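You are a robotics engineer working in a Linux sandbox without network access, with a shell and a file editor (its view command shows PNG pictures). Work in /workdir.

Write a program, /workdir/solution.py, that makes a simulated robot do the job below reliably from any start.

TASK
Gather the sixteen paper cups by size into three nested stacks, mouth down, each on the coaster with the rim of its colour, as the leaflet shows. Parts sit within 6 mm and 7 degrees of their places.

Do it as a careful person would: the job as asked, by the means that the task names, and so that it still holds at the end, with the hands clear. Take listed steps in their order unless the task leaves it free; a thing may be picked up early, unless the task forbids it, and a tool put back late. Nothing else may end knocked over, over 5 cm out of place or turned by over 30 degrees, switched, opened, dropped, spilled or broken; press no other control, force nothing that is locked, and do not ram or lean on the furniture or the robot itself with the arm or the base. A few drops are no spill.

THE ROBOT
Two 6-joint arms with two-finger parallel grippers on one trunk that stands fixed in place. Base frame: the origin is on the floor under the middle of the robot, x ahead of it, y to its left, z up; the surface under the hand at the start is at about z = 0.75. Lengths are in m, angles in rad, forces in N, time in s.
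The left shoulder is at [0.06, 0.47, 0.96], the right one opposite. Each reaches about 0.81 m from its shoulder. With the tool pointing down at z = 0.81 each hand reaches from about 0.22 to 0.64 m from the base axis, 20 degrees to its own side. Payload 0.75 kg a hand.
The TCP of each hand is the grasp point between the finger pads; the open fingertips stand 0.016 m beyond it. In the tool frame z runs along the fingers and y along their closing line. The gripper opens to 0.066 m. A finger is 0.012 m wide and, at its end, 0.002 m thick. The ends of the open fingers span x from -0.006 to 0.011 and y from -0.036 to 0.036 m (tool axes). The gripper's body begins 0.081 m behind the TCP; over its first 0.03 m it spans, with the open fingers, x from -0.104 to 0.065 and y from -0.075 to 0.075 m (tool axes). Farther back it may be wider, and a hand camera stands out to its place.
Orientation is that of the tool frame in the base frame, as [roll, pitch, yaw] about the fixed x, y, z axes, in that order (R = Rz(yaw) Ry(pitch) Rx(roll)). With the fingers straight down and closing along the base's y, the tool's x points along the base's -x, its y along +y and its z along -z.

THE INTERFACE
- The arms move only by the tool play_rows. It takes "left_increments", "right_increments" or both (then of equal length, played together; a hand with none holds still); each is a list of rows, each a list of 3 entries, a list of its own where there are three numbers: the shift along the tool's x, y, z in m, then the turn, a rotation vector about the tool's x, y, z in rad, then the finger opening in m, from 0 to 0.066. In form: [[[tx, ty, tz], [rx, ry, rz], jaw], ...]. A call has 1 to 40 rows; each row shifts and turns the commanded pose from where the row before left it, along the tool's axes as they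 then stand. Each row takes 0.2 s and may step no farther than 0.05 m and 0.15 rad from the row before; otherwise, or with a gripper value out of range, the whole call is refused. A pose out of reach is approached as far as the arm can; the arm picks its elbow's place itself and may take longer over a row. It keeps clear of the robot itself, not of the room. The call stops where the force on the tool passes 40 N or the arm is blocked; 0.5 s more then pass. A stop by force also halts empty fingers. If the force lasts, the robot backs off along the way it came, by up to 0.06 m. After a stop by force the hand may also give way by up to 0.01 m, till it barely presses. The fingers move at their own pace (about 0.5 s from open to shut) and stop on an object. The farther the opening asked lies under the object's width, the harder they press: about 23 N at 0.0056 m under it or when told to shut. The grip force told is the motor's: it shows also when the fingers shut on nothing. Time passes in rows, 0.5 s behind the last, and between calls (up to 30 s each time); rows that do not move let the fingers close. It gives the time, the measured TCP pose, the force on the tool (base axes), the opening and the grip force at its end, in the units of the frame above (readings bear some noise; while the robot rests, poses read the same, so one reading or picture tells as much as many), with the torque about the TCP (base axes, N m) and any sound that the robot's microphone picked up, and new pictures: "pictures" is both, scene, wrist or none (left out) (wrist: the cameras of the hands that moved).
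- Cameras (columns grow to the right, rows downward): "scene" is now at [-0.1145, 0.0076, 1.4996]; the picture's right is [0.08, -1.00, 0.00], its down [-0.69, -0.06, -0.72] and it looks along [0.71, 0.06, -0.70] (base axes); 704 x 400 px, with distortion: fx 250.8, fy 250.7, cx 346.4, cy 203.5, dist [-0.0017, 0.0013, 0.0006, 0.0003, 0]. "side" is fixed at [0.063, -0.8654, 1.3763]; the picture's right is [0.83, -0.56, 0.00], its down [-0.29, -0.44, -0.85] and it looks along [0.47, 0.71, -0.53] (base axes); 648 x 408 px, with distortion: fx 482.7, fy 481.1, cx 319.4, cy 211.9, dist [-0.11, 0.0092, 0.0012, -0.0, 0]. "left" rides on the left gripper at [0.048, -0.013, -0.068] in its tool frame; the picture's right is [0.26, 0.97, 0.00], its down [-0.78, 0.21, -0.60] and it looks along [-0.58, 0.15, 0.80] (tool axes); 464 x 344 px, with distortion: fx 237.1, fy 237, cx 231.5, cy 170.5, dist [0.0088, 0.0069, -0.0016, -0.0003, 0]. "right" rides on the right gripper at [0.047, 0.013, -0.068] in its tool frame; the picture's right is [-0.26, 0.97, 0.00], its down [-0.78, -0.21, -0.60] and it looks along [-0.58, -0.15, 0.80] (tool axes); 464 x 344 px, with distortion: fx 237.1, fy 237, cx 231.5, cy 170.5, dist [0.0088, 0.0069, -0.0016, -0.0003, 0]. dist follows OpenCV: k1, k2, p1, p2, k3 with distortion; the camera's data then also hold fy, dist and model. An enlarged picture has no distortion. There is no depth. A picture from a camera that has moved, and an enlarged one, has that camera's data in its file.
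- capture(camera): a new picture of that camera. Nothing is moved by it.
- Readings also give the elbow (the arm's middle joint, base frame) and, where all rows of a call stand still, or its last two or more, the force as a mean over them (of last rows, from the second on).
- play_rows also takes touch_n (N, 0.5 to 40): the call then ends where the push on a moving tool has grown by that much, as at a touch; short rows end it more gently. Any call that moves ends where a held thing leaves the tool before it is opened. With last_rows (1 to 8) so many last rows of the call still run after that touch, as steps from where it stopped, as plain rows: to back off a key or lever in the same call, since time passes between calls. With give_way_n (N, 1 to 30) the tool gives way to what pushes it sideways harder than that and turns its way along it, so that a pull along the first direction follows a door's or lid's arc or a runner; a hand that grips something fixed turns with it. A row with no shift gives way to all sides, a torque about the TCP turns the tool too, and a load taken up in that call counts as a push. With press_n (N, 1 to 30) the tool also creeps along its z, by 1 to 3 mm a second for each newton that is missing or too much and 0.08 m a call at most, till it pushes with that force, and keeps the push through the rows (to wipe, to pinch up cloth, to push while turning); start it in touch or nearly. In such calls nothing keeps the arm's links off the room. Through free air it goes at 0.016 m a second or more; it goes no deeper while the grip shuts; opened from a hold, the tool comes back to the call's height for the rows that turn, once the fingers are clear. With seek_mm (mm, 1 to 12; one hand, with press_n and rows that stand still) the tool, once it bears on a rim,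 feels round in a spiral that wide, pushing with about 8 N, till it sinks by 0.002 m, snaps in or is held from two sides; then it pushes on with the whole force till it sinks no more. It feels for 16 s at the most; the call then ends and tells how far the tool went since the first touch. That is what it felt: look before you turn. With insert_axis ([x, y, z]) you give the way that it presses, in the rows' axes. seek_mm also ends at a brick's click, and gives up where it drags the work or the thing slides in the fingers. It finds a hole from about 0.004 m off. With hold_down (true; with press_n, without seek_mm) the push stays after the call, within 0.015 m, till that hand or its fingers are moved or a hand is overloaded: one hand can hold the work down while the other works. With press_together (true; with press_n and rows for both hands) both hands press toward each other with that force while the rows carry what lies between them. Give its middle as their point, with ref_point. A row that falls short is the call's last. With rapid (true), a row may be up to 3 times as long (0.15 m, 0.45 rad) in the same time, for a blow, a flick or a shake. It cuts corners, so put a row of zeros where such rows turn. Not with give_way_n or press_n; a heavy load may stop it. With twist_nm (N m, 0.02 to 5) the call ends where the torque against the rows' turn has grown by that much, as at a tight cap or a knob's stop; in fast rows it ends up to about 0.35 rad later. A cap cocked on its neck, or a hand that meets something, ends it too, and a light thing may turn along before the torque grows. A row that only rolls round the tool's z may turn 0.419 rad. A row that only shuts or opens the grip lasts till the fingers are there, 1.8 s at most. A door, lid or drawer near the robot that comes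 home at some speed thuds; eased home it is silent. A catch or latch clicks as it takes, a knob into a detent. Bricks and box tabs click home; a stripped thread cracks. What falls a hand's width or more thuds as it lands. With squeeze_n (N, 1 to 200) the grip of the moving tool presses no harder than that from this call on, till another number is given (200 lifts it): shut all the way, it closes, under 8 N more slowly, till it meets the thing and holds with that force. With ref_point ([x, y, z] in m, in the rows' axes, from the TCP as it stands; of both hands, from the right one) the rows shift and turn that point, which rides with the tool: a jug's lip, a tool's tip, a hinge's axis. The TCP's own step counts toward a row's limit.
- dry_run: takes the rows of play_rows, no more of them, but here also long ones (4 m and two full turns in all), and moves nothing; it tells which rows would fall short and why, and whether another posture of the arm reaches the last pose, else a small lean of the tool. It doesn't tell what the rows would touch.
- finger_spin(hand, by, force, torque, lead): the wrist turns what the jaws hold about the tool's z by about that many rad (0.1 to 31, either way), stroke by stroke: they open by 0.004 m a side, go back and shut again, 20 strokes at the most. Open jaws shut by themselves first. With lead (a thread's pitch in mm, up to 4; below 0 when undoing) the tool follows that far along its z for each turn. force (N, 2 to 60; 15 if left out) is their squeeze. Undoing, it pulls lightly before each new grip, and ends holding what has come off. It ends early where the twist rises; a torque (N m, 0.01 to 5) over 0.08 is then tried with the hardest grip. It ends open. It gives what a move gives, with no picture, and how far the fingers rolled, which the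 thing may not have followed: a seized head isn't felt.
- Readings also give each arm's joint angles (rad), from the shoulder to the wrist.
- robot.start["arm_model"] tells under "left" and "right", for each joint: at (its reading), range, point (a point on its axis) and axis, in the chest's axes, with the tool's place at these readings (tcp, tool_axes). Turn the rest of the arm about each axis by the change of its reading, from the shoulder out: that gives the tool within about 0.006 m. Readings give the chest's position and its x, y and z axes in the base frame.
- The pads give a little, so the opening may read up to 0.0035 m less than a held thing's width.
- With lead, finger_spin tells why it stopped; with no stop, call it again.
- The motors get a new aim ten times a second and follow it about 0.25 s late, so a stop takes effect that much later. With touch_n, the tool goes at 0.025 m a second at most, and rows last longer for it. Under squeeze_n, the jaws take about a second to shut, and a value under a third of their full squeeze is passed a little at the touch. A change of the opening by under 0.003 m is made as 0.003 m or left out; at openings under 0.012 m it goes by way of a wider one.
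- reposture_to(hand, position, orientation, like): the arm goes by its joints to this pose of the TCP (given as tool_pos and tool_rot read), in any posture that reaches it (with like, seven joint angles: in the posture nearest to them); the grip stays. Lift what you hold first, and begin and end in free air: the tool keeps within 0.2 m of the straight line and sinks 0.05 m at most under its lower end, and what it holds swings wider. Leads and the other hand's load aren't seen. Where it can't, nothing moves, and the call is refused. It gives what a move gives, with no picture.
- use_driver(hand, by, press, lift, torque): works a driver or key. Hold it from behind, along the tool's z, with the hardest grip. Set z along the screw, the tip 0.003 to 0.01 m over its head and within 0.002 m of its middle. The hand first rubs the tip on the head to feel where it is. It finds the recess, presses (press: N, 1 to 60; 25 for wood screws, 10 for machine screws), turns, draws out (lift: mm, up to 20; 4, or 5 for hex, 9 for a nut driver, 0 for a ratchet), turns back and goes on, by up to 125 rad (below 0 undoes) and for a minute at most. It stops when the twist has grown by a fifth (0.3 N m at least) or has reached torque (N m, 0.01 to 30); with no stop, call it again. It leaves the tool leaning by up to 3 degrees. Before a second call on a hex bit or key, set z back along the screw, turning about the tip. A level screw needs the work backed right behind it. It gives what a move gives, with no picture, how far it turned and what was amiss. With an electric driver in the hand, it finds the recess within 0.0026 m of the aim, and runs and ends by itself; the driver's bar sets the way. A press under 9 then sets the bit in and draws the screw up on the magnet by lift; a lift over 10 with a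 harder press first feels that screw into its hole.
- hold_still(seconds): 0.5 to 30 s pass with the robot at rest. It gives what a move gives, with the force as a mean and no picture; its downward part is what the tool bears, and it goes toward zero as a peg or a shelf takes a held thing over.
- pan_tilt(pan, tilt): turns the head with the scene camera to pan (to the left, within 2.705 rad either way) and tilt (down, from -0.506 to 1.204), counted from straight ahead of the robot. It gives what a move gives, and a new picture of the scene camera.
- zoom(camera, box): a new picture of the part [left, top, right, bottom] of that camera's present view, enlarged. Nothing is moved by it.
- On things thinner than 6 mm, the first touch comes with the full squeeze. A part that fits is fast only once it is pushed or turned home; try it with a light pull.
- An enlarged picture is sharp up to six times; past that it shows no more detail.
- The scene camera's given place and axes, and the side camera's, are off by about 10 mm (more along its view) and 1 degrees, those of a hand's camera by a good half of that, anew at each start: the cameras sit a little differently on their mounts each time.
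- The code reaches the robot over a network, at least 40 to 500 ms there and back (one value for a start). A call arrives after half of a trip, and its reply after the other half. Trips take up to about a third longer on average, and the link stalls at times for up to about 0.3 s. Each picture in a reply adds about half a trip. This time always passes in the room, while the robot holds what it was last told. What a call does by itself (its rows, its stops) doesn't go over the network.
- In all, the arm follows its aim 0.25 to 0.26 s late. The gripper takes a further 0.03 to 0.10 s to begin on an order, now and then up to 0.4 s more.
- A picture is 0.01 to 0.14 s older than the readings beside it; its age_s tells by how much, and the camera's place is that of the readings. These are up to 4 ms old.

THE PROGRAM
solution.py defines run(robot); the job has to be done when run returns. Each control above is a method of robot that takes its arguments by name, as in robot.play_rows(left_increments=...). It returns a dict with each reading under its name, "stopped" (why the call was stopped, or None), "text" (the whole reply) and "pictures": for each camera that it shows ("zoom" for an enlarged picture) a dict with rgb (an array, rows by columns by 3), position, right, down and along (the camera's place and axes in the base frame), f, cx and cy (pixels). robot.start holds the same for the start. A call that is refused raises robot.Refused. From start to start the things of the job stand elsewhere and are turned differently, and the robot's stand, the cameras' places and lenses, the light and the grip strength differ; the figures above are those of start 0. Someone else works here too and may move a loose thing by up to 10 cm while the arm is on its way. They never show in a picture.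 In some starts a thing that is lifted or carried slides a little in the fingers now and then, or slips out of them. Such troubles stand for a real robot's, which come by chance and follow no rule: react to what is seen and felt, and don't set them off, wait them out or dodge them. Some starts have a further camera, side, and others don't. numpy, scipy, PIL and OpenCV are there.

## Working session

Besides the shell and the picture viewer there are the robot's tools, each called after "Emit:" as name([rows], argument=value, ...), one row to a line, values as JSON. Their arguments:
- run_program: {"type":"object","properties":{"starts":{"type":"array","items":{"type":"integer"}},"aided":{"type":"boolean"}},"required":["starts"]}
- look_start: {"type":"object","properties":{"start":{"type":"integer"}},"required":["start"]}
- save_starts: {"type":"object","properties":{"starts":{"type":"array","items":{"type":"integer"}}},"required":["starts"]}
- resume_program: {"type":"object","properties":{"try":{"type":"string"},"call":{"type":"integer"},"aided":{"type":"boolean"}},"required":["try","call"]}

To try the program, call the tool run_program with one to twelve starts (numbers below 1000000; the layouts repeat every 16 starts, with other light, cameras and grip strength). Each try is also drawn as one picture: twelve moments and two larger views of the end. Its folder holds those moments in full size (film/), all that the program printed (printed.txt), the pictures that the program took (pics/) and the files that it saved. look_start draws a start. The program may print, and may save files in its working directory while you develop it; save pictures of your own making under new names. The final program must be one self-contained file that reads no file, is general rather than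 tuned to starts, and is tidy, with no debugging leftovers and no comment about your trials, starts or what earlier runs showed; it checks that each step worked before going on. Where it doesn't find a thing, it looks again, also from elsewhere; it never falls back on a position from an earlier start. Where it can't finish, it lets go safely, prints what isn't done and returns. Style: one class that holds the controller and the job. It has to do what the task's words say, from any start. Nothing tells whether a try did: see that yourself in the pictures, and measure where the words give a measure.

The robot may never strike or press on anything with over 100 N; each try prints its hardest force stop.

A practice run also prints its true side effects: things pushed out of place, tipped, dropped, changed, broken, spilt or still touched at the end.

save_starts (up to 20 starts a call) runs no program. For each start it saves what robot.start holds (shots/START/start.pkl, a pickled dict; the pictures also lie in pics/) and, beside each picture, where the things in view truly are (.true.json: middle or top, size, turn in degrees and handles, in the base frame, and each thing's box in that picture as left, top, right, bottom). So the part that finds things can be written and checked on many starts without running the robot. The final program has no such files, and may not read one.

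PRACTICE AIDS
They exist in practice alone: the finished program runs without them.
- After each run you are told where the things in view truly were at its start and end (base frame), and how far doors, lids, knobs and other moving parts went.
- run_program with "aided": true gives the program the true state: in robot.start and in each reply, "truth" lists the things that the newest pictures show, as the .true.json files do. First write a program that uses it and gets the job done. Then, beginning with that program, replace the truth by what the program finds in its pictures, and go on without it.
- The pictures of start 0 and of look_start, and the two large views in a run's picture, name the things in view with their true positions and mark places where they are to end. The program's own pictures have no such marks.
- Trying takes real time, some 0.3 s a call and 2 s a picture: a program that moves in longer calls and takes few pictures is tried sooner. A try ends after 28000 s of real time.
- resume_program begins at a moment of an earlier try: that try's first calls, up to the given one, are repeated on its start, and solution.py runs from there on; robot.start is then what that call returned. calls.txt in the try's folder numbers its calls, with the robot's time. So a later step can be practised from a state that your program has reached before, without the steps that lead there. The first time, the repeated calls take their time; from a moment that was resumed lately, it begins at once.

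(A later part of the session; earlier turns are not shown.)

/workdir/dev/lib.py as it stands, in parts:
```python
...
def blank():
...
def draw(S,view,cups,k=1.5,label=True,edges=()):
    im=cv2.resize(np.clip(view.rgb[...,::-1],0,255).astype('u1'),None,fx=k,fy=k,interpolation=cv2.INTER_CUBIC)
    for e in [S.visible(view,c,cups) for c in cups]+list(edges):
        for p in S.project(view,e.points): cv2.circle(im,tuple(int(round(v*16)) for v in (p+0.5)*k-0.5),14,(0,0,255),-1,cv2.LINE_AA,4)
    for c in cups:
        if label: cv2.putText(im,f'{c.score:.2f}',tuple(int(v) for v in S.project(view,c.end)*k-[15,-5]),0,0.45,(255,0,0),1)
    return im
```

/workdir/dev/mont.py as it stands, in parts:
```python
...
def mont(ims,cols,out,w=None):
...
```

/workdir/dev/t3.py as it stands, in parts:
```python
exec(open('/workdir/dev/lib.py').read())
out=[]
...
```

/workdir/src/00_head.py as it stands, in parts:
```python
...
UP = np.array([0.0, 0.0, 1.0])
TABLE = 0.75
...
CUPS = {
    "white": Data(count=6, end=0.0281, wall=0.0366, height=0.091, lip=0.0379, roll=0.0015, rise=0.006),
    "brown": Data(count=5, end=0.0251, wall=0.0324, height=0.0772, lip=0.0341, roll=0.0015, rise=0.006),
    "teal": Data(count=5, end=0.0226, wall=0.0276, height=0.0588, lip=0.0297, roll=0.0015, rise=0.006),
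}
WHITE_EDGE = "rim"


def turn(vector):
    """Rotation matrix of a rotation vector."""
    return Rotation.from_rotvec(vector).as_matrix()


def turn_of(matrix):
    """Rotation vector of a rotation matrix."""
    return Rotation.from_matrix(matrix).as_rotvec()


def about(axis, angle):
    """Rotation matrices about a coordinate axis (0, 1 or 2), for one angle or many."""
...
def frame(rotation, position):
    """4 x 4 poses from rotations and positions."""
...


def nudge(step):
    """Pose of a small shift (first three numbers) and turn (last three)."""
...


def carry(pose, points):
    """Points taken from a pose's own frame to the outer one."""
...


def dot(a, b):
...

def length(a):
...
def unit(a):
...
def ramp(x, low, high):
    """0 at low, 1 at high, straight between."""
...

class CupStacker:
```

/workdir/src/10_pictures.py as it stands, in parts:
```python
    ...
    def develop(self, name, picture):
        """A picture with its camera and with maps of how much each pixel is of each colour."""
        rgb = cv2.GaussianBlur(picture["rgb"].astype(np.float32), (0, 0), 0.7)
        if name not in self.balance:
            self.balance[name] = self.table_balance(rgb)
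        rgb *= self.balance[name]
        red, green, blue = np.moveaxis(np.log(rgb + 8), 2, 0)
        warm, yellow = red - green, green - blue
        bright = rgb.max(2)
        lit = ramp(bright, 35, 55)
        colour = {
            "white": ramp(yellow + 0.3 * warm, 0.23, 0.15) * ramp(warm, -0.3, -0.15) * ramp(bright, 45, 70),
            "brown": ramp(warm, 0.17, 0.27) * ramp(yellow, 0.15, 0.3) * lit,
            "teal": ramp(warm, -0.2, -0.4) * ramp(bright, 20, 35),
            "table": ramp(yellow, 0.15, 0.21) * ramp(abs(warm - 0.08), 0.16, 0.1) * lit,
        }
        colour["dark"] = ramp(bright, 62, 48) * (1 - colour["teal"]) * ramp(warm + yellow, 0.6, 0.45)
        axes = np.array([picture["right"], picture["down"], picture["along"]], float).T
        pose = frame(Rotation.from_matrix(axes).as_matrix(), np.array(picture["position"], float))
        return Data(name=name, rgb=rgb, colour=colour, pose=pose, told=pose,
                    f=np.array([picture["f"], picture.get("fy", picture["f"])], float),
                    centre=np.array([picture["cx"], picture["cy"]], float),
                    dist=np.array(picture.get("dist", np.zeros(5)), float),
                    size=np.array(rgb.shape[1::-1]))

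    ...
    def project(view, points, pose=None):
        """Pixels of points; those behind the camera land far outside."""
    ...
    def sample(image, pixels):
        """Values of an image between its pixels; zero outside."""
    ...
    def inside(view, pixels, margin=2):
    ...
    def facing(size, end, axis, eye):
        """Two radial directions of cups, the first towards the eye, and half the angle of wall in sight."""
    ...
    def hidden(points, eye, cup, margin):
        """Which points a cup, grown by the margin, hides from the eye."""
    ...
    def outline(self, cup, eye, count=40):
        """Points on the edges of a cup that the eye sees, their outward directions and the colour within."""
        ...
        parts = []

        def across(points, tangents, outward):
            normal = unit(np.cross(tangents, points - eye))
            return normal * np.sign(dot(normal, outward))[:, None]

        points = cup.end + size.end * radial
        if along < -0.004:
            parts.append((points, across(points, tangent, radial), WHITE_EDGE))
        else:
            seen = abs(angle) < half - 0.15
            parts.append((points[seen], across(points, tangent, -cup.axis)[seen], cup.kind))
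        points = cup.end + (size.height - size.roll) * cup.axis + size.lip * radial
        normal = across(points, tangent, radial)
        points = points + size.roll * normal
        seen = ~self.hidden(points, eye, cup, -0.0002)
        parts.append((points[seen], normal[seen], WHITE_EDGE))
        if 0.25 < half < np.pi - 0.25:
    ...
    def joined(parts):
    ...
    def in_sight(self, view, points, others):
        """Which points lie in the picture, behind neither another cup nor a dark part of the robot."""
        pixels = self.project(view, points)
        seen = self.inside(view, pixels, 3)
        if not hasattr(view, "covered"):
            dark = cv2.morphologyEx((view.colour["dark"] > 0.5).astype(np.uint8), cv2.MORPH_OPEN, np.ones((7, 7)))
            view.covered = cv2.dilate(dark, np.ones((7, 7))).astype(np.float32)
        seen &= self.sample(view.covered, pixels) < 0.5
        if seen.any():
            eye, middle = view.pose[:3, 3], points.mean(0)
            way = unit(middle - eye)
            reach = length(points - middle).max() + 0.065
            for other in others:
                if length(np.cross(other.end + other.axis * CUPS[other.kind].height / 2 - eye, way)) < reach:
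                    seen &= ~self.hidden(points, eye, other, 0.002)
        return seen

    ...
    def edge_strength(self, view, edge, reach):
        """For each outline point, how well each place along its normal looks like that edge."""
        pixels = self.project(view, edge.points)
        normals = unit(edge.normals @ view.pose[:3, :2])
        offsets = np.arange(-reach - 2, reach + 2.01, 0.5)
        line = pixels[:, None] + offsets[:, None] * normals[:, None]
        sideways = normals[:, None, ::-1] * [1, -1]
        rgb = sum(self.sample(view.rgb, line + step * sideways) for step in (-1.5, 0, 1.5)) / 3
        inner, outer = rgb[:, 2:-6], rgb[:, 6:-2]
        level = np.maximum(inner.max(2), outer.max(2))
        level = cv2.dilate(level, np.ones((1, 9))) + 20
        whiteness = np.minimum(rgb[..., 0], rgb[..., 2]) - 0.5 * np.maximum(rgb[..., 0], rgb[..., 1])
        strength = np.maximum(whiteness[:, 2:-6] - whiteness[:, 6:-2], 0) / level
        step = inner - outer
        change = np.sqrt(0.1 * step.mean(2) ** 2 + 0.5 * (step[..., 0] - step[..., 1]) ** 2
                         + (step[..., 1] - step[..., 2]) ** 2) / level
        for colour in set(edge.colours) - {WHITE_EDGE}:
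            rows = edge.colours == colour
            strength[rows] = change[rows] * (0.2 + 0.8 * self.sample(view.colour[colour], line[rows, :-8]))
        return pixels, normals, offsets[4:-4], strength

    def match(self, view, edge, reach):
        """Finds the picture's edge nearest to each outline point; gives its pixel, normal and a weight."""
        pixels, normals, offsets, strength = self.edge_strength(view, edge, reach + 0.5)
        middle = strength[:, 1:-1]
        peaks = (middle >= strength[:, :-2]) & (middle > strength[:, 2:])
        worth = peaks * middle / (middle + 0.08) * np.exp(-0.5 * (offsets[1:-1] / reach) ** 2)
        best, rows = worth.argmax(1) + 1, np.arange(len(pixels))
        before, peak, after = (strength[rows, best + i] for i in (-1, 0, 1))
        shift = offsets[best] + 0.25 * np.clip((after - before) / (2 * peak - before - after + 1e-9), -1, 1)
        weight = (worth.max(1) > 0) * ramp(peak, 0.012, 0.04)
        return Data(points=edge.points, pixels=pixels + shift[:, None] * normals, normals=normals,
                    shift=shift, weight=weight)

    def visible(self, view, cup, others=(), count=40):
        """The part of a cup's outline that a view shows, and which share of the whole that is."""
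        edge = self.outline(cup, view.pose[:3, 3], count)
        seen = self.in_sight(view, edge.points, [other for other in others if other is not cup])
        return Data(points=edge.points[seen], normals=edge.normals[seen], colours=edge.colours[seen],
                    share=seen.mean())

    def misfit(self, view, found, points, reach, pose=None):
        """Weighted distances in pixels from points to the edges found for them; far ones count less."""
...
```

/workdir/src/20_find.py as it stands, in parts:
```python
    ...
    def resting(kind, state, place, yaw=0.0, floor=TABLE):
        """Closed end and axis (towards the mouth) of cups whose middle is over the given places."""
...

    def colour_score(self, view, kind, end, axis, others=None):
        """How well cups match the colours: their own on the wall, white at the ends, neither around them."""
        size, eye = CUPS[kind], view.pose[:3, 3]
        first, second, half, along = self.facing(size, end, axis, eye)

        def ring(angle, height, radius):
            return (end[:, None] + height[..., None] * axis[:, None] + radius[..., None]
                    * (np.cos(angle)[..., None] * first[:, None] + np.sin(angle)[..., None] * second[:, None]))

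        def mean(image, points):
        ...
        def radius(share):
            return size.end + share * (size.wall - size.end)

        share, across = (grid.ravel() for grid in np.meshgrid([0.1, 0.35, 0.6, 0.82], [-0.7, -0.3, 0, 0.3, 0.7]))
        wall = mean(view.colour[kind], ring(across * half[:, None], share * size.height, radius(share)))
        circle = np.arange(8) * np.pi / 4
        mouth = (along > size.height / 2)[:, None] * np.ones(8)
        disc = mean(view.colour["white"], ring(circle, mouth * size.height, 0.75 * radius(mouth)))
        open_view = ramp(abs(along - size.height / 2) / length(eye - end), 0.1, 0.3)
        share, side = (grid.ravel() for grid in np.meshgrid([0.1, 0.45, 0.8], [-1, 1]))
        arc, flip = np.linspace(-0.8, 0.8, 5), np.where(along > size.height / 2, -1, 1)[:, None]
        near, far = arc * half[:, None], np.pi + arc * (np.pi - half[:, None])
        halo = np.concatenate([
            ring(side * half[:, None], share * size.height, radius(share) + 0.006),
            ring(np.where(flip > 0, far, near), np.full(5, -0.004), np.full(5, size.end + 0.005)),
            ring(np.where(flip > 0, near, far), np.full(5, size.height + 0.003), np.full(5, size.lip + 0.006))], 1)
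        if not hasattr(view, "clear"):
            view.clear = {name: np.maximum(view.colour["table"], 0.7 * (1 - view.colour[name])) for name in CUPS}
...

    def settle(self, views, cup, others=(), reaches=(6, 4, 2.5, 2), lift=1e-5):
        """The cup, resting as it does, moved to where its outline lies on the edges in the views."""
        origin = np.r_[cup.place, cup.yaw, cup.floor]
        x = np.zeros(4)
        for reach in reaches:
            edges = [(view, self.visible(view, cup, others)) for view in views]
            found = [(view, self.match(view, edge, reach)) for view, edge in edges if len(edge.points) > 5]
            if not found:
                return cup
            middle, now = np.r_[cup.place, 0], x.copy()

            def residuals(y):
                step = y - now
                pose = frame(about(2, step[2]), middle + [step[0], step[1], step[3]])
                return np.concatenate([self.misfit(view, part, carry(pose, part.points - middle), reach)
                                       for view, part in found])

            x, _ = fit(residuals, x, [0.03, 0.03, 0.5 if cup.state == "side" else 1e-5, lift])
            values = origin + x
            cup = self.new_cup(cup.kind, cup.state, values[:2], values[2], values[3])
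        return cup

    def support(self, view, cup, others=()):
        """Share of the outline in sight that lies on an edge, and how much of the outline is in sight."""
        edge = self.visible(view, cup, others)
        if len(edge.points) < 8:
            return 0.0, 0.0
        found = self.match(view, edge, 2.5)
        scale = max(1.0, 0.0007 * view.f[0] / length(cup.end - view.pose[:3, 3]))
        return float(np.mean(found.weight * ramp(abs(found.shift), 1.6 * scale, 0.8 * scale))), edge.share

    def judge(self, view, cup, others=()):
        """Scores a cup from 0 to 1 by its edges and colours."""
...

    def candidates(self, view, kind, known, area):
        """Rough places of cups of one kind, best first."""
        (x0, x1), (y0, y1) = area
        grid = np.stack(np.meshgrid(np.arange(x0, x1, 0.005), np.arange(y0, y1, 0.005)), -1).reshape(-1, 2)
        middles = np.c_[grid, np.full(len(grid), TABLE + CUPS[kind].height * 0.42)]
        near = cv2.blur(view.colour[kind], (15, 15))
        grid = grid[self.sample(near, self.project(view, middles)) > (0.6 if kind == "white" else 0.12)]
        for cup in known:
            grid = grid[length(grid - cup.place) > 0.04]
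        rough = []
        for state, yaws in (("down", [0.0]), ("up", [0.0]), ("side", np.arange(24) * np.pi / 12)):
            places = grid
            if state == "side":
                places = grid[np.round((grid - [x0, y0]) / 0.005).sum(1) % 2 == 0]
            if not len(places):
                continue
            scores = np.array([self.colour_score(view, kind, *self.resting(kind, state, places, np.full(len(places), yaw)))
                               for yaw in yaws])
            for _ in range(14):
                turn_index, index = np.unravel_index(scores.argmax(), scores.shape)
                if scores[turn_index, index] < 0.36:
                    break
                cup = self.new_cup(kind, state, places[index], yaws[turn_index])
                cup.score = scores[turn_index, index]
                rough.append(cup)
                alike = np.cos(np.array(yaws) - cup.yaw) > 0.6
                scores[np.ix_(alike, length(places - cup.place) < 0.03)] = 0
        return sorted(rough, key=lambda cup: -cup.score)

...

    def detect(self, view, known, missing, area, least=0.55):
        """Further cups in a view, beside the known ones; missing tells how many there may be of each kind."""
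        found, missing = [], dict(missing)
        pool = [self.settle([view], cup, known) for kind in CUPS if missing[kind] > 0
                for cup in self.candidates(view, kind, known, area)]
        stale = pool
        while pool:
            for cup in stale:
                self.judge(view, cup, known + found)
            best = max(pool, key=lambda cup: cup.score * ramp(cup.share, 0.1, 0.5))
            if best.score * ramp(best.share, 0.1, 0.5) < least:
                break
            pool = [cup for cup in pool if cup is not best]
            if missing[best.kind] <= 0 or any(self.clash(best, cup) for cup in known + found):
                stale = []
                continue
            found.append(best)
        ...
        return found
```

View /workdir/pics/m.png

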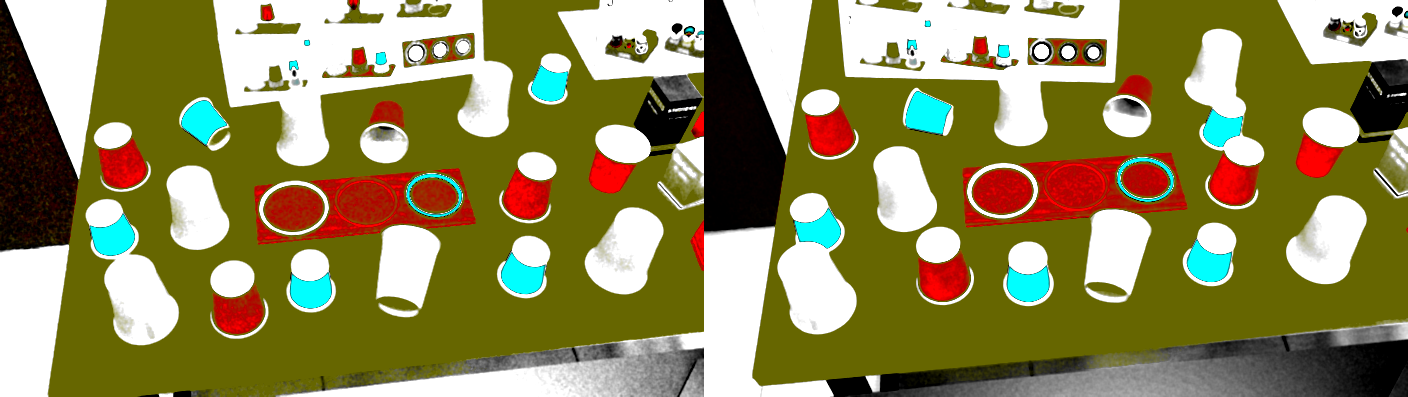

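```bash
cd /workdir; python3 - <<'E'
import cv2,sys
sys.path.insert(0,'dev'); from mont import mont
a=cv2.imread('runs/003_start0/pics/005_zoom.png'); print(a.shape)
b=cv2.imread('runs/004_start0/pics/005_zoom.png'); c=cv2.imread('runs/004_start0/pics/006_zoom.png')
mont([cv2.resize(b[230:,:420],None,fx=2,fy=2,interpolation=cv2.INTER_CUBIC),cv2.resize(c[:167,:420],None,fx=2,fy=2,interpolation=cv2.INTER_CUBIC)],2,'pics/m.png')
E
```

```text
(397, 704, 3)
```

View /workdir/pics/m.png

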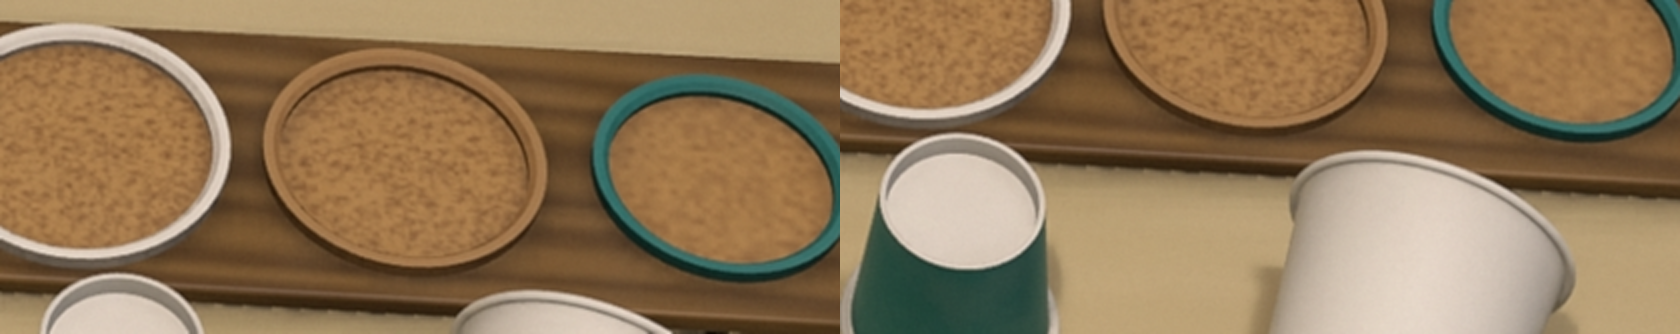

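```bash
cd /workdir; python3 - <<'E'
s=open('src/00_head.py').read()
s=s.replace('''WHITE_EDGE = "rim"
''','''WHITE_EDGE = "rim"

# The tray: half its length and width, its thickness, the height of the coasters' rims and of
# their cork, and for each coaster its place along the tray and the radii of its rim.
TRAY = Data(length=0.15, width=0.053, top=0.007, rim=0.012, cork=0.009)
COASTERS = {
    "white": Data(along=0.095, inner=0.042, outer=0.046),
    "brown": Data(along=-0.005, inner=0.038, outer=0.042),
    "teal": Data(along=-0.1, inner=0.034, outer=0.038),
}
''')
s=s.replace('''class CupStacker:''','''def twist(points, slope, pivot):
    """How errors with the given slopes change with a shift and a turn about the pivot."""
    return np.c_[slope, np.cross(points - pivot, slope)]


def robust_step(jacobian, error, weight, scale, so_far, prior):
    """The step that best cancels the errors, with outliers discounted, and its covariance."""
    step, stiffness = np.zeros(len(so_far)), np.asarray(prior, float) ** -2
    for width in (2 * scale, scale, scale):
        trust = weight / (1 + ((error + jacobian @ step) / width) ** 2)
        spread = np.linalg.inv(jacobian.T @ (jacobian * trust[:, None]) + np.diag(stiffness))
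        step = -spread @ (jacobian.T @ (trust * error) + stiffness * so_far)
    return step, spread


class CupStacker:''')
open('src/00_head.py','w').write(s)
s=open('src/10_pictures.py').read()
s=s.replace('ramp(warm, 0.17, 0.27) * ramp(yellow, 0.15, 0.3)','ramp(warm, 0.13, 0.2) * ramp(yellow, 0.15, 0.27)')
s=s.replace('ramp(abs(warm - 0.08), 0.16, 0.1)','ramp(abs(warm - 0.07), 0.12, 0.07)')
s=s[:s.index('    def match(self')]+'''    def match(self, view, edge, reach):
        """Finds the edge nearest to each outline point: its error in pixels, the error's slope, a weight."""
        pixels, normals, offsets, strength = self.edge_strength(view, edge, reach + 0.5)
        middle = strength[:, 1:-1]
        peaks = (middle >= strength[:, :-2]) & (middle > strength[:, 2:])
        worth = peaks * middle / (middle + 0.08) * np.exp(-0.5 * (offsets[1:-1] / reach) ** 2)
        best, rows = worth.argmax(1) + 1, np.arange(len(pixels))
        before, peak, after = (strength[rows, best + i] for i in (-1, 0, 1))
        shift = offsets[best] + 0.25 * np.clip((after - before) / (2 * peak - before - after + 1e-9), -1, 1)
        moved = self.project(view, edge.points + 1e-5 * np.eye(3)[:, None])
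        return Data(points=edge.points, error=-shift, slope=dot(moved - pixels, normals).T / 1e-5,
                    weight=(worth.max(1) > 0) * ramp(peak, 0.012, 0.04))

    def visible(self, view, thing, others=(), count=40):
        """The part of a cup's or the tray's outline that a view shows, and which share of the whole that is."""
        eye = view.pose[:3, 3]
        edge = self.tray_outline(thing, eye, others) if thing.kind == "tray" else self.outline(thing, eye, count)
        seen = self.in_sight(view, edge.points, [other for other in others if other is not thing])
        return Data(points=edge.points[seen], normals=edge.normals[seen], colours=edge.colours[seen],
                    share=seen.mean())
'''
s=s.replace('''            for other in others:
                if length(np''','''            for other in others:
                if other.kind != "tray" and length(np''')
open('src/10_pictures.py','w').write(s)

s=open('src/20_find.py').read()
a=s.index('    def settle(self'); b=s.index('    def support(self')
s=s[:a]+'''    def shifted(self, thing, step):
        """A cup or the tray, moved along x, y and z and turned about the vertical."""
        moved = Data(**vars(thing))
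        moved.place, moved.yaw, moved.floor = thing.place + step[:2], thing.yaw + step[3], thing.floor + step[2]
        if thing.kind != "tray":
            moved.end, moved.axis = self.resting(thing.kind, thing.state, moved.place, moved.yaw, moved.floor)
        return moved

    def settle(self, views, thing, others=(), reaches=(6, 4, 2.5, 2), lift=1e-5):
        """A cup or the tray, resting as it does, moved to where its outline lies on the edges in the views."""
        others = [other for other in others if other is not thing]
        total, prior = np.zeros(4), [0.02, 0.02, lift, 0.4 if thing.state == "side" else 1e-5]
        for reach in reaches:
            edges = [(view, self.visible(view, thing, others)) for view in views]
            found = [self.match(view, edge, reach) for view, edge in edges if len(edge.points) > 5]
            if not found:
                break
            points, error, slope, weight = (np.concatenate([getattr(part, key) for part in found])
                                            for key in ("points", "error", "slope", "weight"))
            jacobian = twist(points, slope, np.r_[thing.place, 0])[:, [0, 1, 2, 5]]
            step, _ = robust_step(jacobian, error, weight, 0.3 * reach, total, prior)
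            thing, total = self.shifted(thing, step), total + step
        return thing

    def adjust(self, views, things, camera_prior, thing_priors, reaches):
        """Moves views (all together) and things until the outlines fit; gives the things and the views' spread."""
        pivot = np.r_[np.mean([thing.place for thing in things], 0), TABLE]
        if views[0].name != "scene":
            pivot = views[0].pose[:3, 3]
        prior = np.concatenate([camera_prior] + [[loose, loose, 1e-5, 15 * loose if thing.state == "side" else 1e-5]
                                                 for thing, loose in zip(things, thing_priors)])
        total, spread = np.zeros(len(prior)), np.diag(prior ** 2)
        for reach in reaches:
            rows, errors, weights = [], [], []
            for view in views:
                for i, thing in enumerate(things):
                    edge = self.visible(view, thing, things)
                    if len(edge.points) > 5:
                        found = self.match(view, edge, reach)
                        row = np.zeros((len(found.error), len(prior)))
                        row[:, :6] = -twist(found.points, found.slope, pivot)
                        own = twist(found.points, found.slope, np.r_[thing.place, 0])
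                        row[:, 6 + 4 * i:10 + 4 * i] = own[:, [0, 1, 2, 5]]
                        rows.append(row)
                        errors.append(found.error)
                        weights.append(found.weight)
            if not rows:
                break
            step, spread = robust_step(np.concatenate(rows), np.concatenate(errors), np.concatenate(weights),
                                       0.3 * reach, total, prior)
            total += step
            for view in views:
                view.pose = frame(np.eye(3), pivot) @ nudge(step) @ frame(np.eye(3), -pivot) @ view.pose
            things = [self.shifted(thing, step[6 + 4 * i:10 + 4 * i]) for i, thing in enumerate(things)]
        return things, spread[:6, :6]

'''+s[b:]
s=s.replace('''        scale = max(1.0, 0.0007 * view.f[0] / length(cup.end - view.pose[:3, 3]))
        return float(np.mean(found.weight * ramp(abs(found.shift), 1.6 * scale, 0.8 * scale))), edge.share''','''        scale = max(1.0, 0.0007 * view.f[0] / length(edge.points[0] - view.pose[:3, 3]))
        return float(np.mean(found.weight * ramp(abs(found.error), 1.6 * scale, 0.8 * scale))), edge.share''')
s=s.replace('''        open_view = ramp(abs(along - size.height / 2) / length(eye - end), 0.1, 0.3)
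''','''        open_view = ramp(abs(along - size.height / 2) / length(eye - end), 0.1, 0.3) * ramp(abs(axis[:, 2]), -0.1, 1)
''')
s=s.replace('''    def candidates(self, view, kind, known, area):''','''    def candidates(self, view, kind, states, known, area):''')
s=s.replace('''        for state, yaws in (("down", [0.0]), ("up", [0.0]), ("side", np.arange(24) * np.pi / 12)):
            places = grid
            if state == "side":
                places = grid[np.round((grid - [x0, y0]) / 0.005).sum(1) % 2 == 0]
''','''        for state in states:
            places, yaws = grid, [0.0]
            if state == "side":
                places, yaws = grid[np.round((grid - [x0, y0]) / 0.005).sum(1) % 2 == 0], np.arange(24) * np.pi / 12
''')
s=s.replace('''    def detect(self, view, known, missing, area, least=0.55):''','''    def detect(self, view, known, missing, states, area, least):''')
s=s.replace('self.candidates(view, kind, known, area)]','self.candidates(view, kind, states, known, area)]')
s+='''
    # ---------------------------------------------------------------- the tray

    @staticmethod
    def coaster(tray, kind):
        """Place of a coaster's middle."""
        return tray.place + COASTERS[kind].along * np.array([np.cos(tray.yaw), np.sin(tray.yaw)])

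    def tray_outline(self, tray, eye, cups):
        """Edges of the board and of the free coasters' rims that stand out against what lies behind them."""
        pose = frame(about(2, tray.yaw), np.r_[tray.place, tray.floor])
        eye, parts = carry(np.linalg.inv(pose), eye), []

        def add(points, outward, colour):
            normal = unit(np.cross(np.cross(UP, outward), points - eye))
            normal *= np.sign(dot(normal, outward))[:, None]
            parts.append((carry(pose, points), normal @ pose[:3, :3].T, colour))

        half = np.array([TRAY.length, TRAY.width, 0])
        for outward in np.array([[1.0, 0, 0], [-1, 0, 0], [0, 1, 0], [0, -1, 0]]):
            run = np.cross(UP, outward) * half
            points = outward * half + np.outer(np.linspace(-0.9, 0.9, int(length(run) / 0.006)), run)
            points[:, 2] = 0 if dot(eye - outward * half, outward) > 0 else TRAY.top
            add(points, np.tile(outward, (len(points), 1)), "brown")
        angle = np.arange(48) * np.pi / 24
        radial = np.c_[np.cos(angle), np.sin(angle), 0 * angle]
        for kind, ring in COASTERS.items():
            if any(length(cup.place - self.coaster(tray, kind)) < 0.03 for cup in cups if cup is not tray):
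                continue
            for radius, side in ((ring.outer, 1), (ring.inner, -1)):
                points = [ring.along, 0, TRAY.rim] + radius * radial
                seen = dot(unit(eye - points), side * radial) < 0.1
                if seen.any() and (side > 0 or kind != "brown"):
                    add(points[seen], side * radial[seen], WHITE_EDGE if kind == "white" else kind)
        return self.joined(parts)

    def search_tray(self, view, area, yaws):
        """Rough place of the tray, from its colours as seen from above."""
        (x0, x1), (y0, y1) = area
        pitch, half = 0.003, 60
        x, y = np.meshgrid(np.arange(x0 - half * pitch, x1 + half * pitch, pitch),
                           np.arange(y0 - half * pitch, y1 + half * pitch, pitch), indexing="ij")
        pixels = self.project(view, np.stack([x, y, np.full_like(x, TABLE + TRAY.top)], -1))
        maps = np.stack([self.sample(view.colour[name], pixels) for name in ("brown", "table", "white", "teal")], -1)
        u, v = (np.mgrid[-half:half + 1, -half:half + 1] * pitch)
        best = (-np.inf, None, None)
        for yaw in yaws:
            a, b = u * np.cos(yaw) + v * np.sin(yaw), v * np.cos(yaw) - u * np.sin(yaw)
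            beyond = np.maximum(abs(a) - TRAY.length, abs(b) - TRAY.width)
            board, border = 1.0 * (beyond < 0), 1.0 * ((beyond > 0) & (beyond < 0.018))
            rings = [3.0 * (abs(np.hypot(a - COASTERS[kind].along, b) - COASTERS[kind].outer + 0.002) < 0.005)
                     for kind in ("white", "teal")]
            pattern = np.stack([board - 2 * border, 0.5 * border - board] + rings, -1).astype(np.float32)
            _, score, _, (column, row) = cv2.minMaxLoc(cv2.matchTemplate(maps, pattern, cv2.TM_CCORR))
            if score > best[0]:
                best = (score, np.array([x0 + row * pitch, y0 + column * pitch]), yaw)
        return Data(kind="tray", state="side", place=best[1], yaw=best[2], floor=TABLE, score=0.0)
'''
open('src/20_find.py','w').write(s)
s=open('dev/lib.py').read()
s=s.replace("S.project(view,c.end)*k","S.project(view,c.end if c.kind!='tray' else np.r_[c.place,0.75])*k")
open('dev/lib.py','w').write(s)
E
cat > dev/t1.py <<'E'
exec(open('/workdir/dev/lib.py').read())
out=[]; allc={}; AREA=((0.22,0.75),(-0.55,0.45))
def left(cups): return {k:c.count-sum(x.kind==k for x in cups) for k,c in CUPS.items()}
for s in (0,1,2,3,6,7,9,11):
    L=pickle.load(open(f'runs/005_start{s}/log.pkl','rb')); S=blank()
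    v=S.develop('scene',[e for e in L if e['tag']=='table'][0]['pics']['scene'])
    tiles=[S.develop('scene',e['pics']['scene']) for e in L if e['tag']=='tile']
    t=time.time(); cups=S.detect(v,[],left([]),['down'],AREA,0.4)
    cups,_=S.adjust([v]+tiles,cups,[1e-5,1e-5,0.02,0.02,0.02,1e-5],[0.03]*len(cups),(5,4,3,2,2))
    cups=[c for c in cups if S.judge(v,c,cups)>0.7]
    cups+=S.detect(v,cups,left(cups),['down','up','side'],AREA,0.4)
    tray=S.search_tray(v,AREA,np.arange(72)*np.pi/36); tray=S.settle([v],tray,cups,(8,6,4,3)); tray.score=S.support(v,tray,cups)[0]
    print(s,len(cups),round(time.time()-t,1),' '.join(f'{c.kind[0]}{c.state[0]}{S.judge(v,c,cups):.2f}' for c in cups),tray.place,round(tray.yaw,3),round(tray.score,2))
    out.append(draw(S,v,cups+[tray],1.25)); allc[s]=(cups,tray,v.pose@np.linalg.inv(v.told))
pickle.dump(allc,open('dev/cups0.pkl','wb'))
mont([out[i] for i in (1,5)],2,'pics/m.png')
E
python3 dev/t1.py
```

```text
0 16 2.5 td0.87 td0.89 bd0.92 td0.81 bd0.90 td0.82 wd0.90 bd0.91 wd0.92 wd0.88 wd0.76 wd0.81 bu0.89 ts0.78 bs0.75 ws0.61 [ 0.4982 -0.1316] 1.571 0.83
1 16 2.5 bd0.91 bd0.90 bd0.89 td0.89 wd0.89 td0.88 wd0.94 td0.83 wd0.86 td0.84 wd0.80 bu0.89 bs0.79 ts0.77 ws0.60 ws0.50 [ 0.4971 -0.1132] 1.572 0.86
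2 16 2.5 td0.89 bd0.92 bd0.87 td0.85 td0.91 bd0.93 td0.92 wd0.92 wd0.83 wd0.91 wd0.71 wd0.93 bu0.90 ts0.85 bs0.81 ws0.62 [ 0.4641 -0.1315] 1.568 0.89
3 16 2.5 bd0.92 bd0.92 bd0.91 td0.90 wd0.90 wd0.87 wd0.87 wd0.87 td0.85 td0.84 wd0.82 td0.90 bu0.88 bs0.81 ts0.80 ws0.62 [ 0.4844 -0.02  ] 1.569 0.86
6 14 2.3 bd0.92 bd0.92 bd0.89 wd0.86 td0.85 wd0.83 td0.84 wd0.81 wd0.75 ts0.88 bu0.88 td0.88 bs0.83 ws0.61 [0.4802 0.0276] 1.599 0.84
7 16 2.4 wd0.93 td0.86 wd0.90 bd0.89 td0.84 td0.88 bd0.89 wd0.91 bd0.91 td0.82 wd0.90 wd0.73 bu0.89 ts0.81 bs0.79 ws0.59 [ 0.5042 -0.1212] 1.558 0.85
9 16 2.4 bd0.92 td0.92 bd0.90 td0.91 td0.89 wd0.88 bd0.91 wd0.92 td0.86 wd0.90 wd0.92 wd0.72 bu0.88 bs0.86 ts0.85 ws0.64 [ 0.5073 -0.1153] 1.59 0.88
11 14 2.5 bd0.92 bd0.91 td0.90 bd0.92 wd0.85 wd0.85 td0.84 wd0.81 td0.81 bu0.88 ts0.84 bs0.82 wd0.68 ws0.63 [0.4905 0.0317] 1.573 0.83
```

View /workdir/pics/m.png

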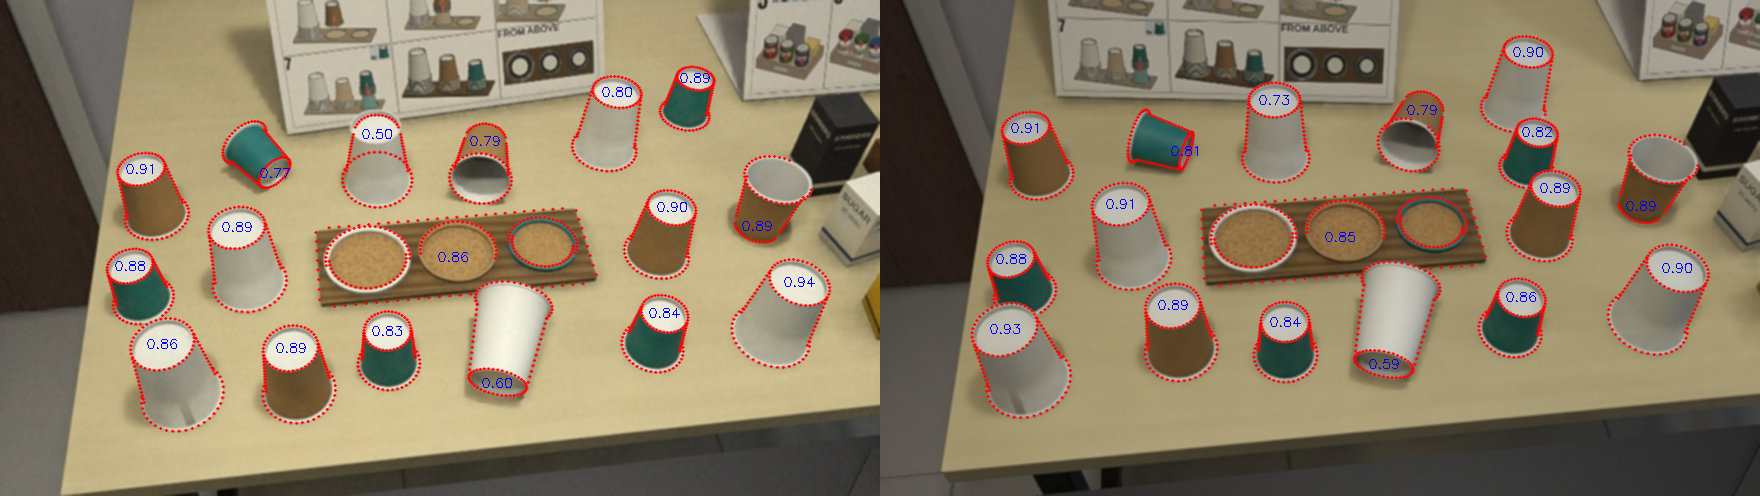

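```bash
cd /workdir; python3 - <<'E'
s=open('src/20_find.py').read()
a=s.index('    def colour_score(self'); b=s.index('    def shifted(self')
s=s[:a]+'''    def probes(self, kind, end, axis, eye):
        """Points on the walls of cups, on the ends in sight and just around them, and how much each tells."""
        size = CUPS[kind]
        first, second, half, along = self.facing(size, end, axis, eye)

        def ring(angle, height, radius):
            return (end[:, None] + height[..., None] * axis[:, None] + radius[..., None]
                    * (np.cos(angle)[..., None] * first[:, None] + np.sin(angle)[..., None] * second[:, None]))

        def radius(share):
            return size.end + share * (size.wall - size.end)

        share, across = (grid.ravel() for grid in np.meshgrid([0.1, 0.35, 0.6, 0.82], [-0.7, -0.3, 0, 0.3, 0.7]))
        wall = ring(across * half[:, None], share * size.height, radius(share))
        mouth = (along > size.height / 2)[:, None]
        disc = ring(np.arange(8) * np.pi / 4, mouth * size.height, 0.75 * radius(mouth))
        share, side = (grid.ravel() for grid in np.meshgrid([0.1, 0.45, 0.8], [-1, 1]))
        arc = np.linspace(-0.8, 0.8, 5)
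        near, far = arc * half[:, None], np.pi + arc * (np.pi - half[:, None])
        halo = np.concatenate([
            ring(side * half[:, None], share * size.height, radius(share) + 0.006),
            ring(np.where(mouth, near, far), np.full(5, -0.004), np.full(5, size.end + 0.005)),
            ring(np.where(mouth, far, near), np.full(5, size.height + 0.003), np.full(5, size.lip + 0.006))], 1)
        disc_weight = ramp(abs(along - size.height / 2) / length(eye - end), 0.1, 0.3) * ramp(abs(axis[:, 2]), -0.1, 1)
        return ((kind, wall, ramp(half, 0.2, 0.7)), ("white", disc, 0.7 * disc_weight), ("not " + kind, halo, 0.85))

    def colour_score(self, view, kind, end, axis, others=None):
        """How well cups match the colours: their own on the wall, white at the ends, neither around them."""
        score = 1.0
        for colour, points, weight in self.probes(kind, end, axis, view.pose[:3, 3]):
            values = self.sample(view.colour[colour], self.project(view, points))
            if others is None:
                mean = values.mean(1)
            else:
                seen = self.in_sight(view, points[0], others)
                mean = (values[:, seen].sum(1) + 0.6) / (seen.sum() + 1)
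            score = score * (1 - weight * (1 - mean))
        return score

    def aim(self, view, cups, doubt):
        """Turns a view by up to about doubt (rad), so that the cups' colours come to lie where they are seen."""
        eye, groups = view.pose[:3, 3], {}
        for cup in cups:
            for colour, points, weight in self.probes(cup.kind, cup.end[None], cup.axis[None], eye):
                points = points[0][self.inside(view, self.project(view, points[0]), -30)]
                for other in cups:
                    if other is not cup:
                        points = points[~self.hidden(points, eye, other, 0.002)]
                groups.setdefault(colour, []).append(np.c_[points, np.full(len(points), np.mean(weight))])
        groups = {colour: np.concatenate(parts) for colour, parts in groups.items()}
        if sum(map(len, groups.values())) < 20:
            return
        maps = {colour: cv2.blur((view.colour[colour] - 0.5) * (1 - view.colour["dark"]), (5, 5)) for colour in groups}
        for span, steps in ((doubt, 11), (doubt / 4, 7)):
            ticks = np.linspace(-span, span, steps)
            tries = np.stack(np.meshgrid(ticks, ticks, ticks[1::2]), -1).reshape(-1, 3)
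            turns = turn(tries)
            score = -3 * dot(tries, tries) / doubt ** 2
            for colour, points in groups.items():
                if len(points):
                    local = (points[:, :3] - eye) @ view.pose[:3, :3] @ turns
                    score += self.sample(maps[colour], self.project(view, local, np.eye(4))) @ points[:, 3]
            view.pose = view.pose @ frame(turns[score.argmax()], np.zeros(3))

'''+s[b:]
open('src/20_find.py','w').write(s)
s=open('src/10_pictures.py').read()
s=s.replace('''        axes = np.array([picture["right"]''','''        for kind in CUPS:
            colour["not " + kind] = np.maximum(colour["table"], 0.7 * (1 - colour[kind]))
        axes = np.array([picture["right"]''')
s=s.replace('''            parts.append((points, across(points, tangent, radial), WHITE_EDGE))
''','''            parts.append((points, across(points, tangent, radial), WHITE_EDGE if cup.axis[2] < -0.7 else ANY_EDGE))
''')
s=s.replace('''        for colour in set(edge.colours) - {WHITE_EDGE}:
''','''        strength[edge.colours == ANY_EDGE] = change[edge.colours == ANY_EDGE]
        for colour in set(edge.colours) & set(CUPS):
''')
open('src/10_pictures.py','w').write(s)
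s=open('src/00_head.py').read()
s=s.replace('WHITE_EDGE = "rim"\n','WHITE_EDGE, ANY_EDGE = "rim", "any"\n')
open('src/00_head.py','w').write(s)
E
python3 dev/t1.py | cut -c1-150
cat > dev/t4.py <<'E'
exec(open('/workdir/dev/lib.py').read())
allc=pickle.load(open('dev/cups0.pkl','rb')); out=[]; res=[]
for s in allc:
    L=pickle.load(open(f'runs/005_start{s}/log.pkl','rb')); S=blank(); cups,tray,_=allc[s]
    cups=[c for c in cups if c.score>0.55]
    for h in ('left','right'): S.develop(h,L[0]['pics'][h])
    t0=time.time()
    for e in L:
        if e['tag']!='view': continue
        h=e['h']; v=S.develop(h,e['pics'][h])
        S.aim(v,cups,0.2)
        th,sp=S.adjust([v],cups+[tray],[0.02]*3+[0.05]*3,[0.0005]*(len(cups)+1),(12,9,6,4,3,2,2))
        sup=np.array([S.support(v,c,cups) for c in cups]); q=(sup[:,0]@sup[:,1])/max(sup[:,1].sum(),1e-6)
        d=np.r_[(v.pose[:3,3]-v.told[:3,3])*1000,np.degrees(turn_of(v.pose[:3,:3]@v.told[:3,:3].T))]
        if s==0: print(h,round(q,2),round(sup[:,1].sum(),1),d.round(1),(np.sqrt(np.diag(sp))*1000).round(1))
        res.append(dict(s=s,h=h,r=e['r'],pose=v.pose,told=v.told,q=q,n=sup[:,1].sum(),sp=sp,cmd=e['q']))
        if s==0: out.append(draw(S,v,cups+[tray],1.0,False))
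    print(s,time.time()-t0,np.round([r['q'] for r in res[-24:]],2))
pickle.dump(res,open('dev/wrist0.pkl','wb'))
mont(out[::3],4,'pics/m.png',440)
E
python3 dev/t4.py
```

```text
0 16 2.9 td0.87 td0.89 bd0.92 td0.81 bd0.90 td0.82 wd0.90 bd0.91 wd0.92 wd0.88 wd0.76 wd0.81 bu0.89 ts0.87 ws0.80 bs0.75 [ 0.4982 -0.1316] 1.571 0.83
1 16 3.1 bd0.91 bd0.90 bd0.89 td0.89 wd0.89 td0.88 wd0.94 td0.83 wd0.86 td0.84 wd0.80 bu0.89 ts0.84 bs0.79 ws0.79 ws0.50 [ 0.4971 -0.1132] 1.572 0.86
2 16 2.9 td0.89 bd0.92 bd0.87 td0.85 td0.91 bd0.93 td0.92 wd0.92 wd0.83 wd0.91 wd0.71 wd0.93 ts0.91 bu0.90 ws0.81 bs0.81 [ 0.4641 -0.1315] 1.568 0.89
3 16 3.0 bd0.92 bd0.92 bd0.91 td0.90 wd0.90 wd0.87 wd0.87 wd0.87 td0.85 td0.84 wd0.82 td0.90 bu0.88 ts0.86 ws0.83 bs0.81 [ 0.4844 -0.02  ] 1.569 0.86
6 14 3.0 bd0.92 bd0.92 bd0.89 wd0.86 td0.85 wd0.83 td0.84 wd0.81 wd0.75 bu0.88 td0.88 ts0.85 ws0.85 bs0.83 [0.4802 0.0276] 1.599 0.84
7 16 3.0 wd0.93 td0.86 wd0.90 bd0.89 td0.84 td0.88 bd0.89 wd0.91 bd0.91 td0.82 wd0.90 wd0.73 ts0.91 bu0.89 ws0.84 bs0.79 [ 0.5042 -0.1212] 1.558 0.85
9 16 3.1 bd0.92 td0.92 bd0.90 td0.91 td0.89 wd0.88 bd0.91 wd0.92 td0.86 wd0.90 wd0.92 wd0.72 ts0.90 bu0.88 bs0.86 ws0.80 [ 0.5073 -0.1153] 1.59 0.88
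11 14 3.0 bd0.92 bd0.91 td0.90 bd0.92 wd0.85 wd0.85 td0.84 wd0.81 td0.81 ts0.89 bu0.88 ws0.84 bs0.82 wd0.68 [0.4905 0.0317] 1.573 0.83
left 0.88 4.9 [ 6.5 -4.1  4.5 -1.4 -2.3 -1.6] [0.7 0.6 0.6 1.3 2.5 1.1]
left 0.9 3.5 [ 7.4 -6.6  4.5 -1.4 -1.9 -2. ] [1.  0.7 0.8 1.9 3.6 1.6]
left 0.85 8.5 [11.9 -5.5  4.3 -2.1 -1.2 -2. ] [0.7 0.4 0.6 1.2 1.6 1. ]
left 0.85 7.1 [ 8.7 -5.2  4.8 -1.7 -1.2 -2.3] [0.7 0.5 0.6 1.2 1.5 1.2]
left 0.87 3.7 [ 7.6 -6.3  4.1 -1.6 -1.7 -2.3] [0.8 0.7 0.5 1.9 2.6 1.7]
left 0.89 3.7 [ 8.1 -5.7  4.2 -1.4 -1.8 -2.1] [0.8 0.6 0.7 1.7 3.  1.8]
left 0.82 2.9 [ 5.3 -9.7  9.2 -0.1 -2.1 -1.7] [0.9 0.9 0.4 3.5 3.3 2.2]
left 0.8 4.1 [  8.9 -12.3   9.7  -1.2  -1.4  -1.9] [0.7 0.9 0.5 3.  2.3 1.7]
left 0.8 4.1 [ 6.2 -5.7 10.6 -0.7 -2.4 -1. ] [0.8 0.7 0.3 1.9 2.5 1.1]
left 0.82 4.6 [  8.1 -10.7   9.5  -1.6  -1.7  -1.8] [0.7 0.7 0.4 2.5 2.2 1.6]
left 0.8 5.6 [ 7.7 -8.5 10.1 -1.2 -1.9 -1.6] [0.8 0.7 0.3 2.1 2.4 1.1]
left 0.89 4.2 [ 8.4 -9.8  9.  -0.4 -2.3 -1.5] [0.8 0.7 0.4 2.5 2.5 1.8]
right 0.87 7.0 [  8.1 -17.5  11.5  -0.4   0.3   0.2] [0.6 0.6 0.5 1.4 1.7 0.9]
right 0.92 4.9 [  3.5 -15.6   5.6  -0.2   0.5  -0.1] [0.7 0.8 0.6 1.9 2.4 1.6]
right 0.86 4.2 [  5.9 -16.2   9.3  -0.3   0.2  -0. ] [0.5 0.7 0.5 1.8 1.7 1.2]
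right 0.87 6.3 [ 20.4 -17.5   9.    0.7   0.3   0.1] [0.9 0.4 0.7 1.4 2.3 1.2]
right 0.87 4.9 [ 19.  -18.5  10.1   0.4   0.1   0.2] [0.9 0.6 0.5 1.7 2.7 1.3]
right 0.92 4.6 [ 26.2 -13.1   8.8   0.5   0.6   0.1] [0.7 0.6 0.8 2.4 1.8 1.5]
right 0.87 3.5 [ 6.1 -1.   8.6 -0.7  1.  -0.1] [0.8 1.2 0.6 3.4 2.4 1.6]
right 0.82 5.8 [ 6.1 -2.6  9.9 -0.7  1.1  0.1] [0.7 0.5 0.5 1.6 2.2 1. ]
right 0.88 5.2 [ 7.8  0.9  8.5 -0.4  1.2 -0.1] [0.8 0.7 0.3 2.1 2.3 1.1]
right 0.86 4.8 [ 2.2 -8.4  7.8 -0.7  0.8  0.1] [0.7 0.6 0.4 1.7 2.2 1.1]
right 0.86 3.9 [ 5.6 -2.4 10.2 -0.4  0.9  0.3] [0.8 0.9 0.6 2.8 2.5 1.5]
right 0.8 6.8 [ 7.1 -4.1 10.6 -0.7  1.3  0.3] [0.7 0.6 0.3 1.5 2.1 0.9]
0 6.074796676635742 [0.88 0.9  0.85 0.85 0.87 0.89 0.82 0.8  0.8  0.82 0.8  0.89 0.87 0.92 0.86 0.87 0.87 0.92 0.87 0.82 0.88 0.86 0.86 0.8 ]
1 5.359828233718872 [0.79 0.83 0.82 0.74 0.77 0.85 0.79 0.75 0.79 0.79 0.73 0.67 0.89 0.94 0.87 0.9  0.88 0.89 0.82 0.88 0.85 0.79 0.9  0.87]
2 6.128593444824219 [0.83 0.86 0.89 0.85 0.84 0.83 0.9  0.81 0.83 0.81 0.87 0.8  0.89 0.85 0.85 0.87 0.9  0.89 0.86 0.92 0.85 0.85 0.8  0.81]
3 5.9844300746917725 [0.89 0.87 0.88 0.86 0.86 0.87 0.85 0.88 0.87 0.91 0.81 0.86 0.93 0.89 0.85 0.88 0.77 0.87 0.81 0.77 0.86 0.91 0.85 0.82]
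6 5.478004217147827 [0.82 0.84 0.88 0.79 0.82 0.83 0.83 0.8  0.84 0.88 0.82 0.84 0.88 0.88 0.89 0.9  0.92 0.9  0.82 0.88 0.86 0.8  0.85 0.83]
7 5.906581163406372 [0.84 0.83 0.83 0.87 0.91 0.83 0.78 0.87 0.82 0.9  0.76 0.87 0.88 0.9  0.89 0.86 0.88 0.89 0.87 0.83 0.85 0.86 0.76 0.85]
9 5.51318621635437 [0.88 0.88 0.86 0.94 0.89 0.83 0.83 0.85 0.83 0.85 0.9  0.9  0.93 0.9  0.9  0.91 0.91 0.92 0.89 0.88 0.89 0.89 0.9  0.87]
11 5.4489428997039795 [0.93 0.93 0.93 0.88 0.87 0.86 0.75 0.86 0.88 0.87 0.89 0.88 0.89 0.88 0.86 0.85 0.9  0.95 0.88 0.86 0.92 0.86 0.78 0.89]
```

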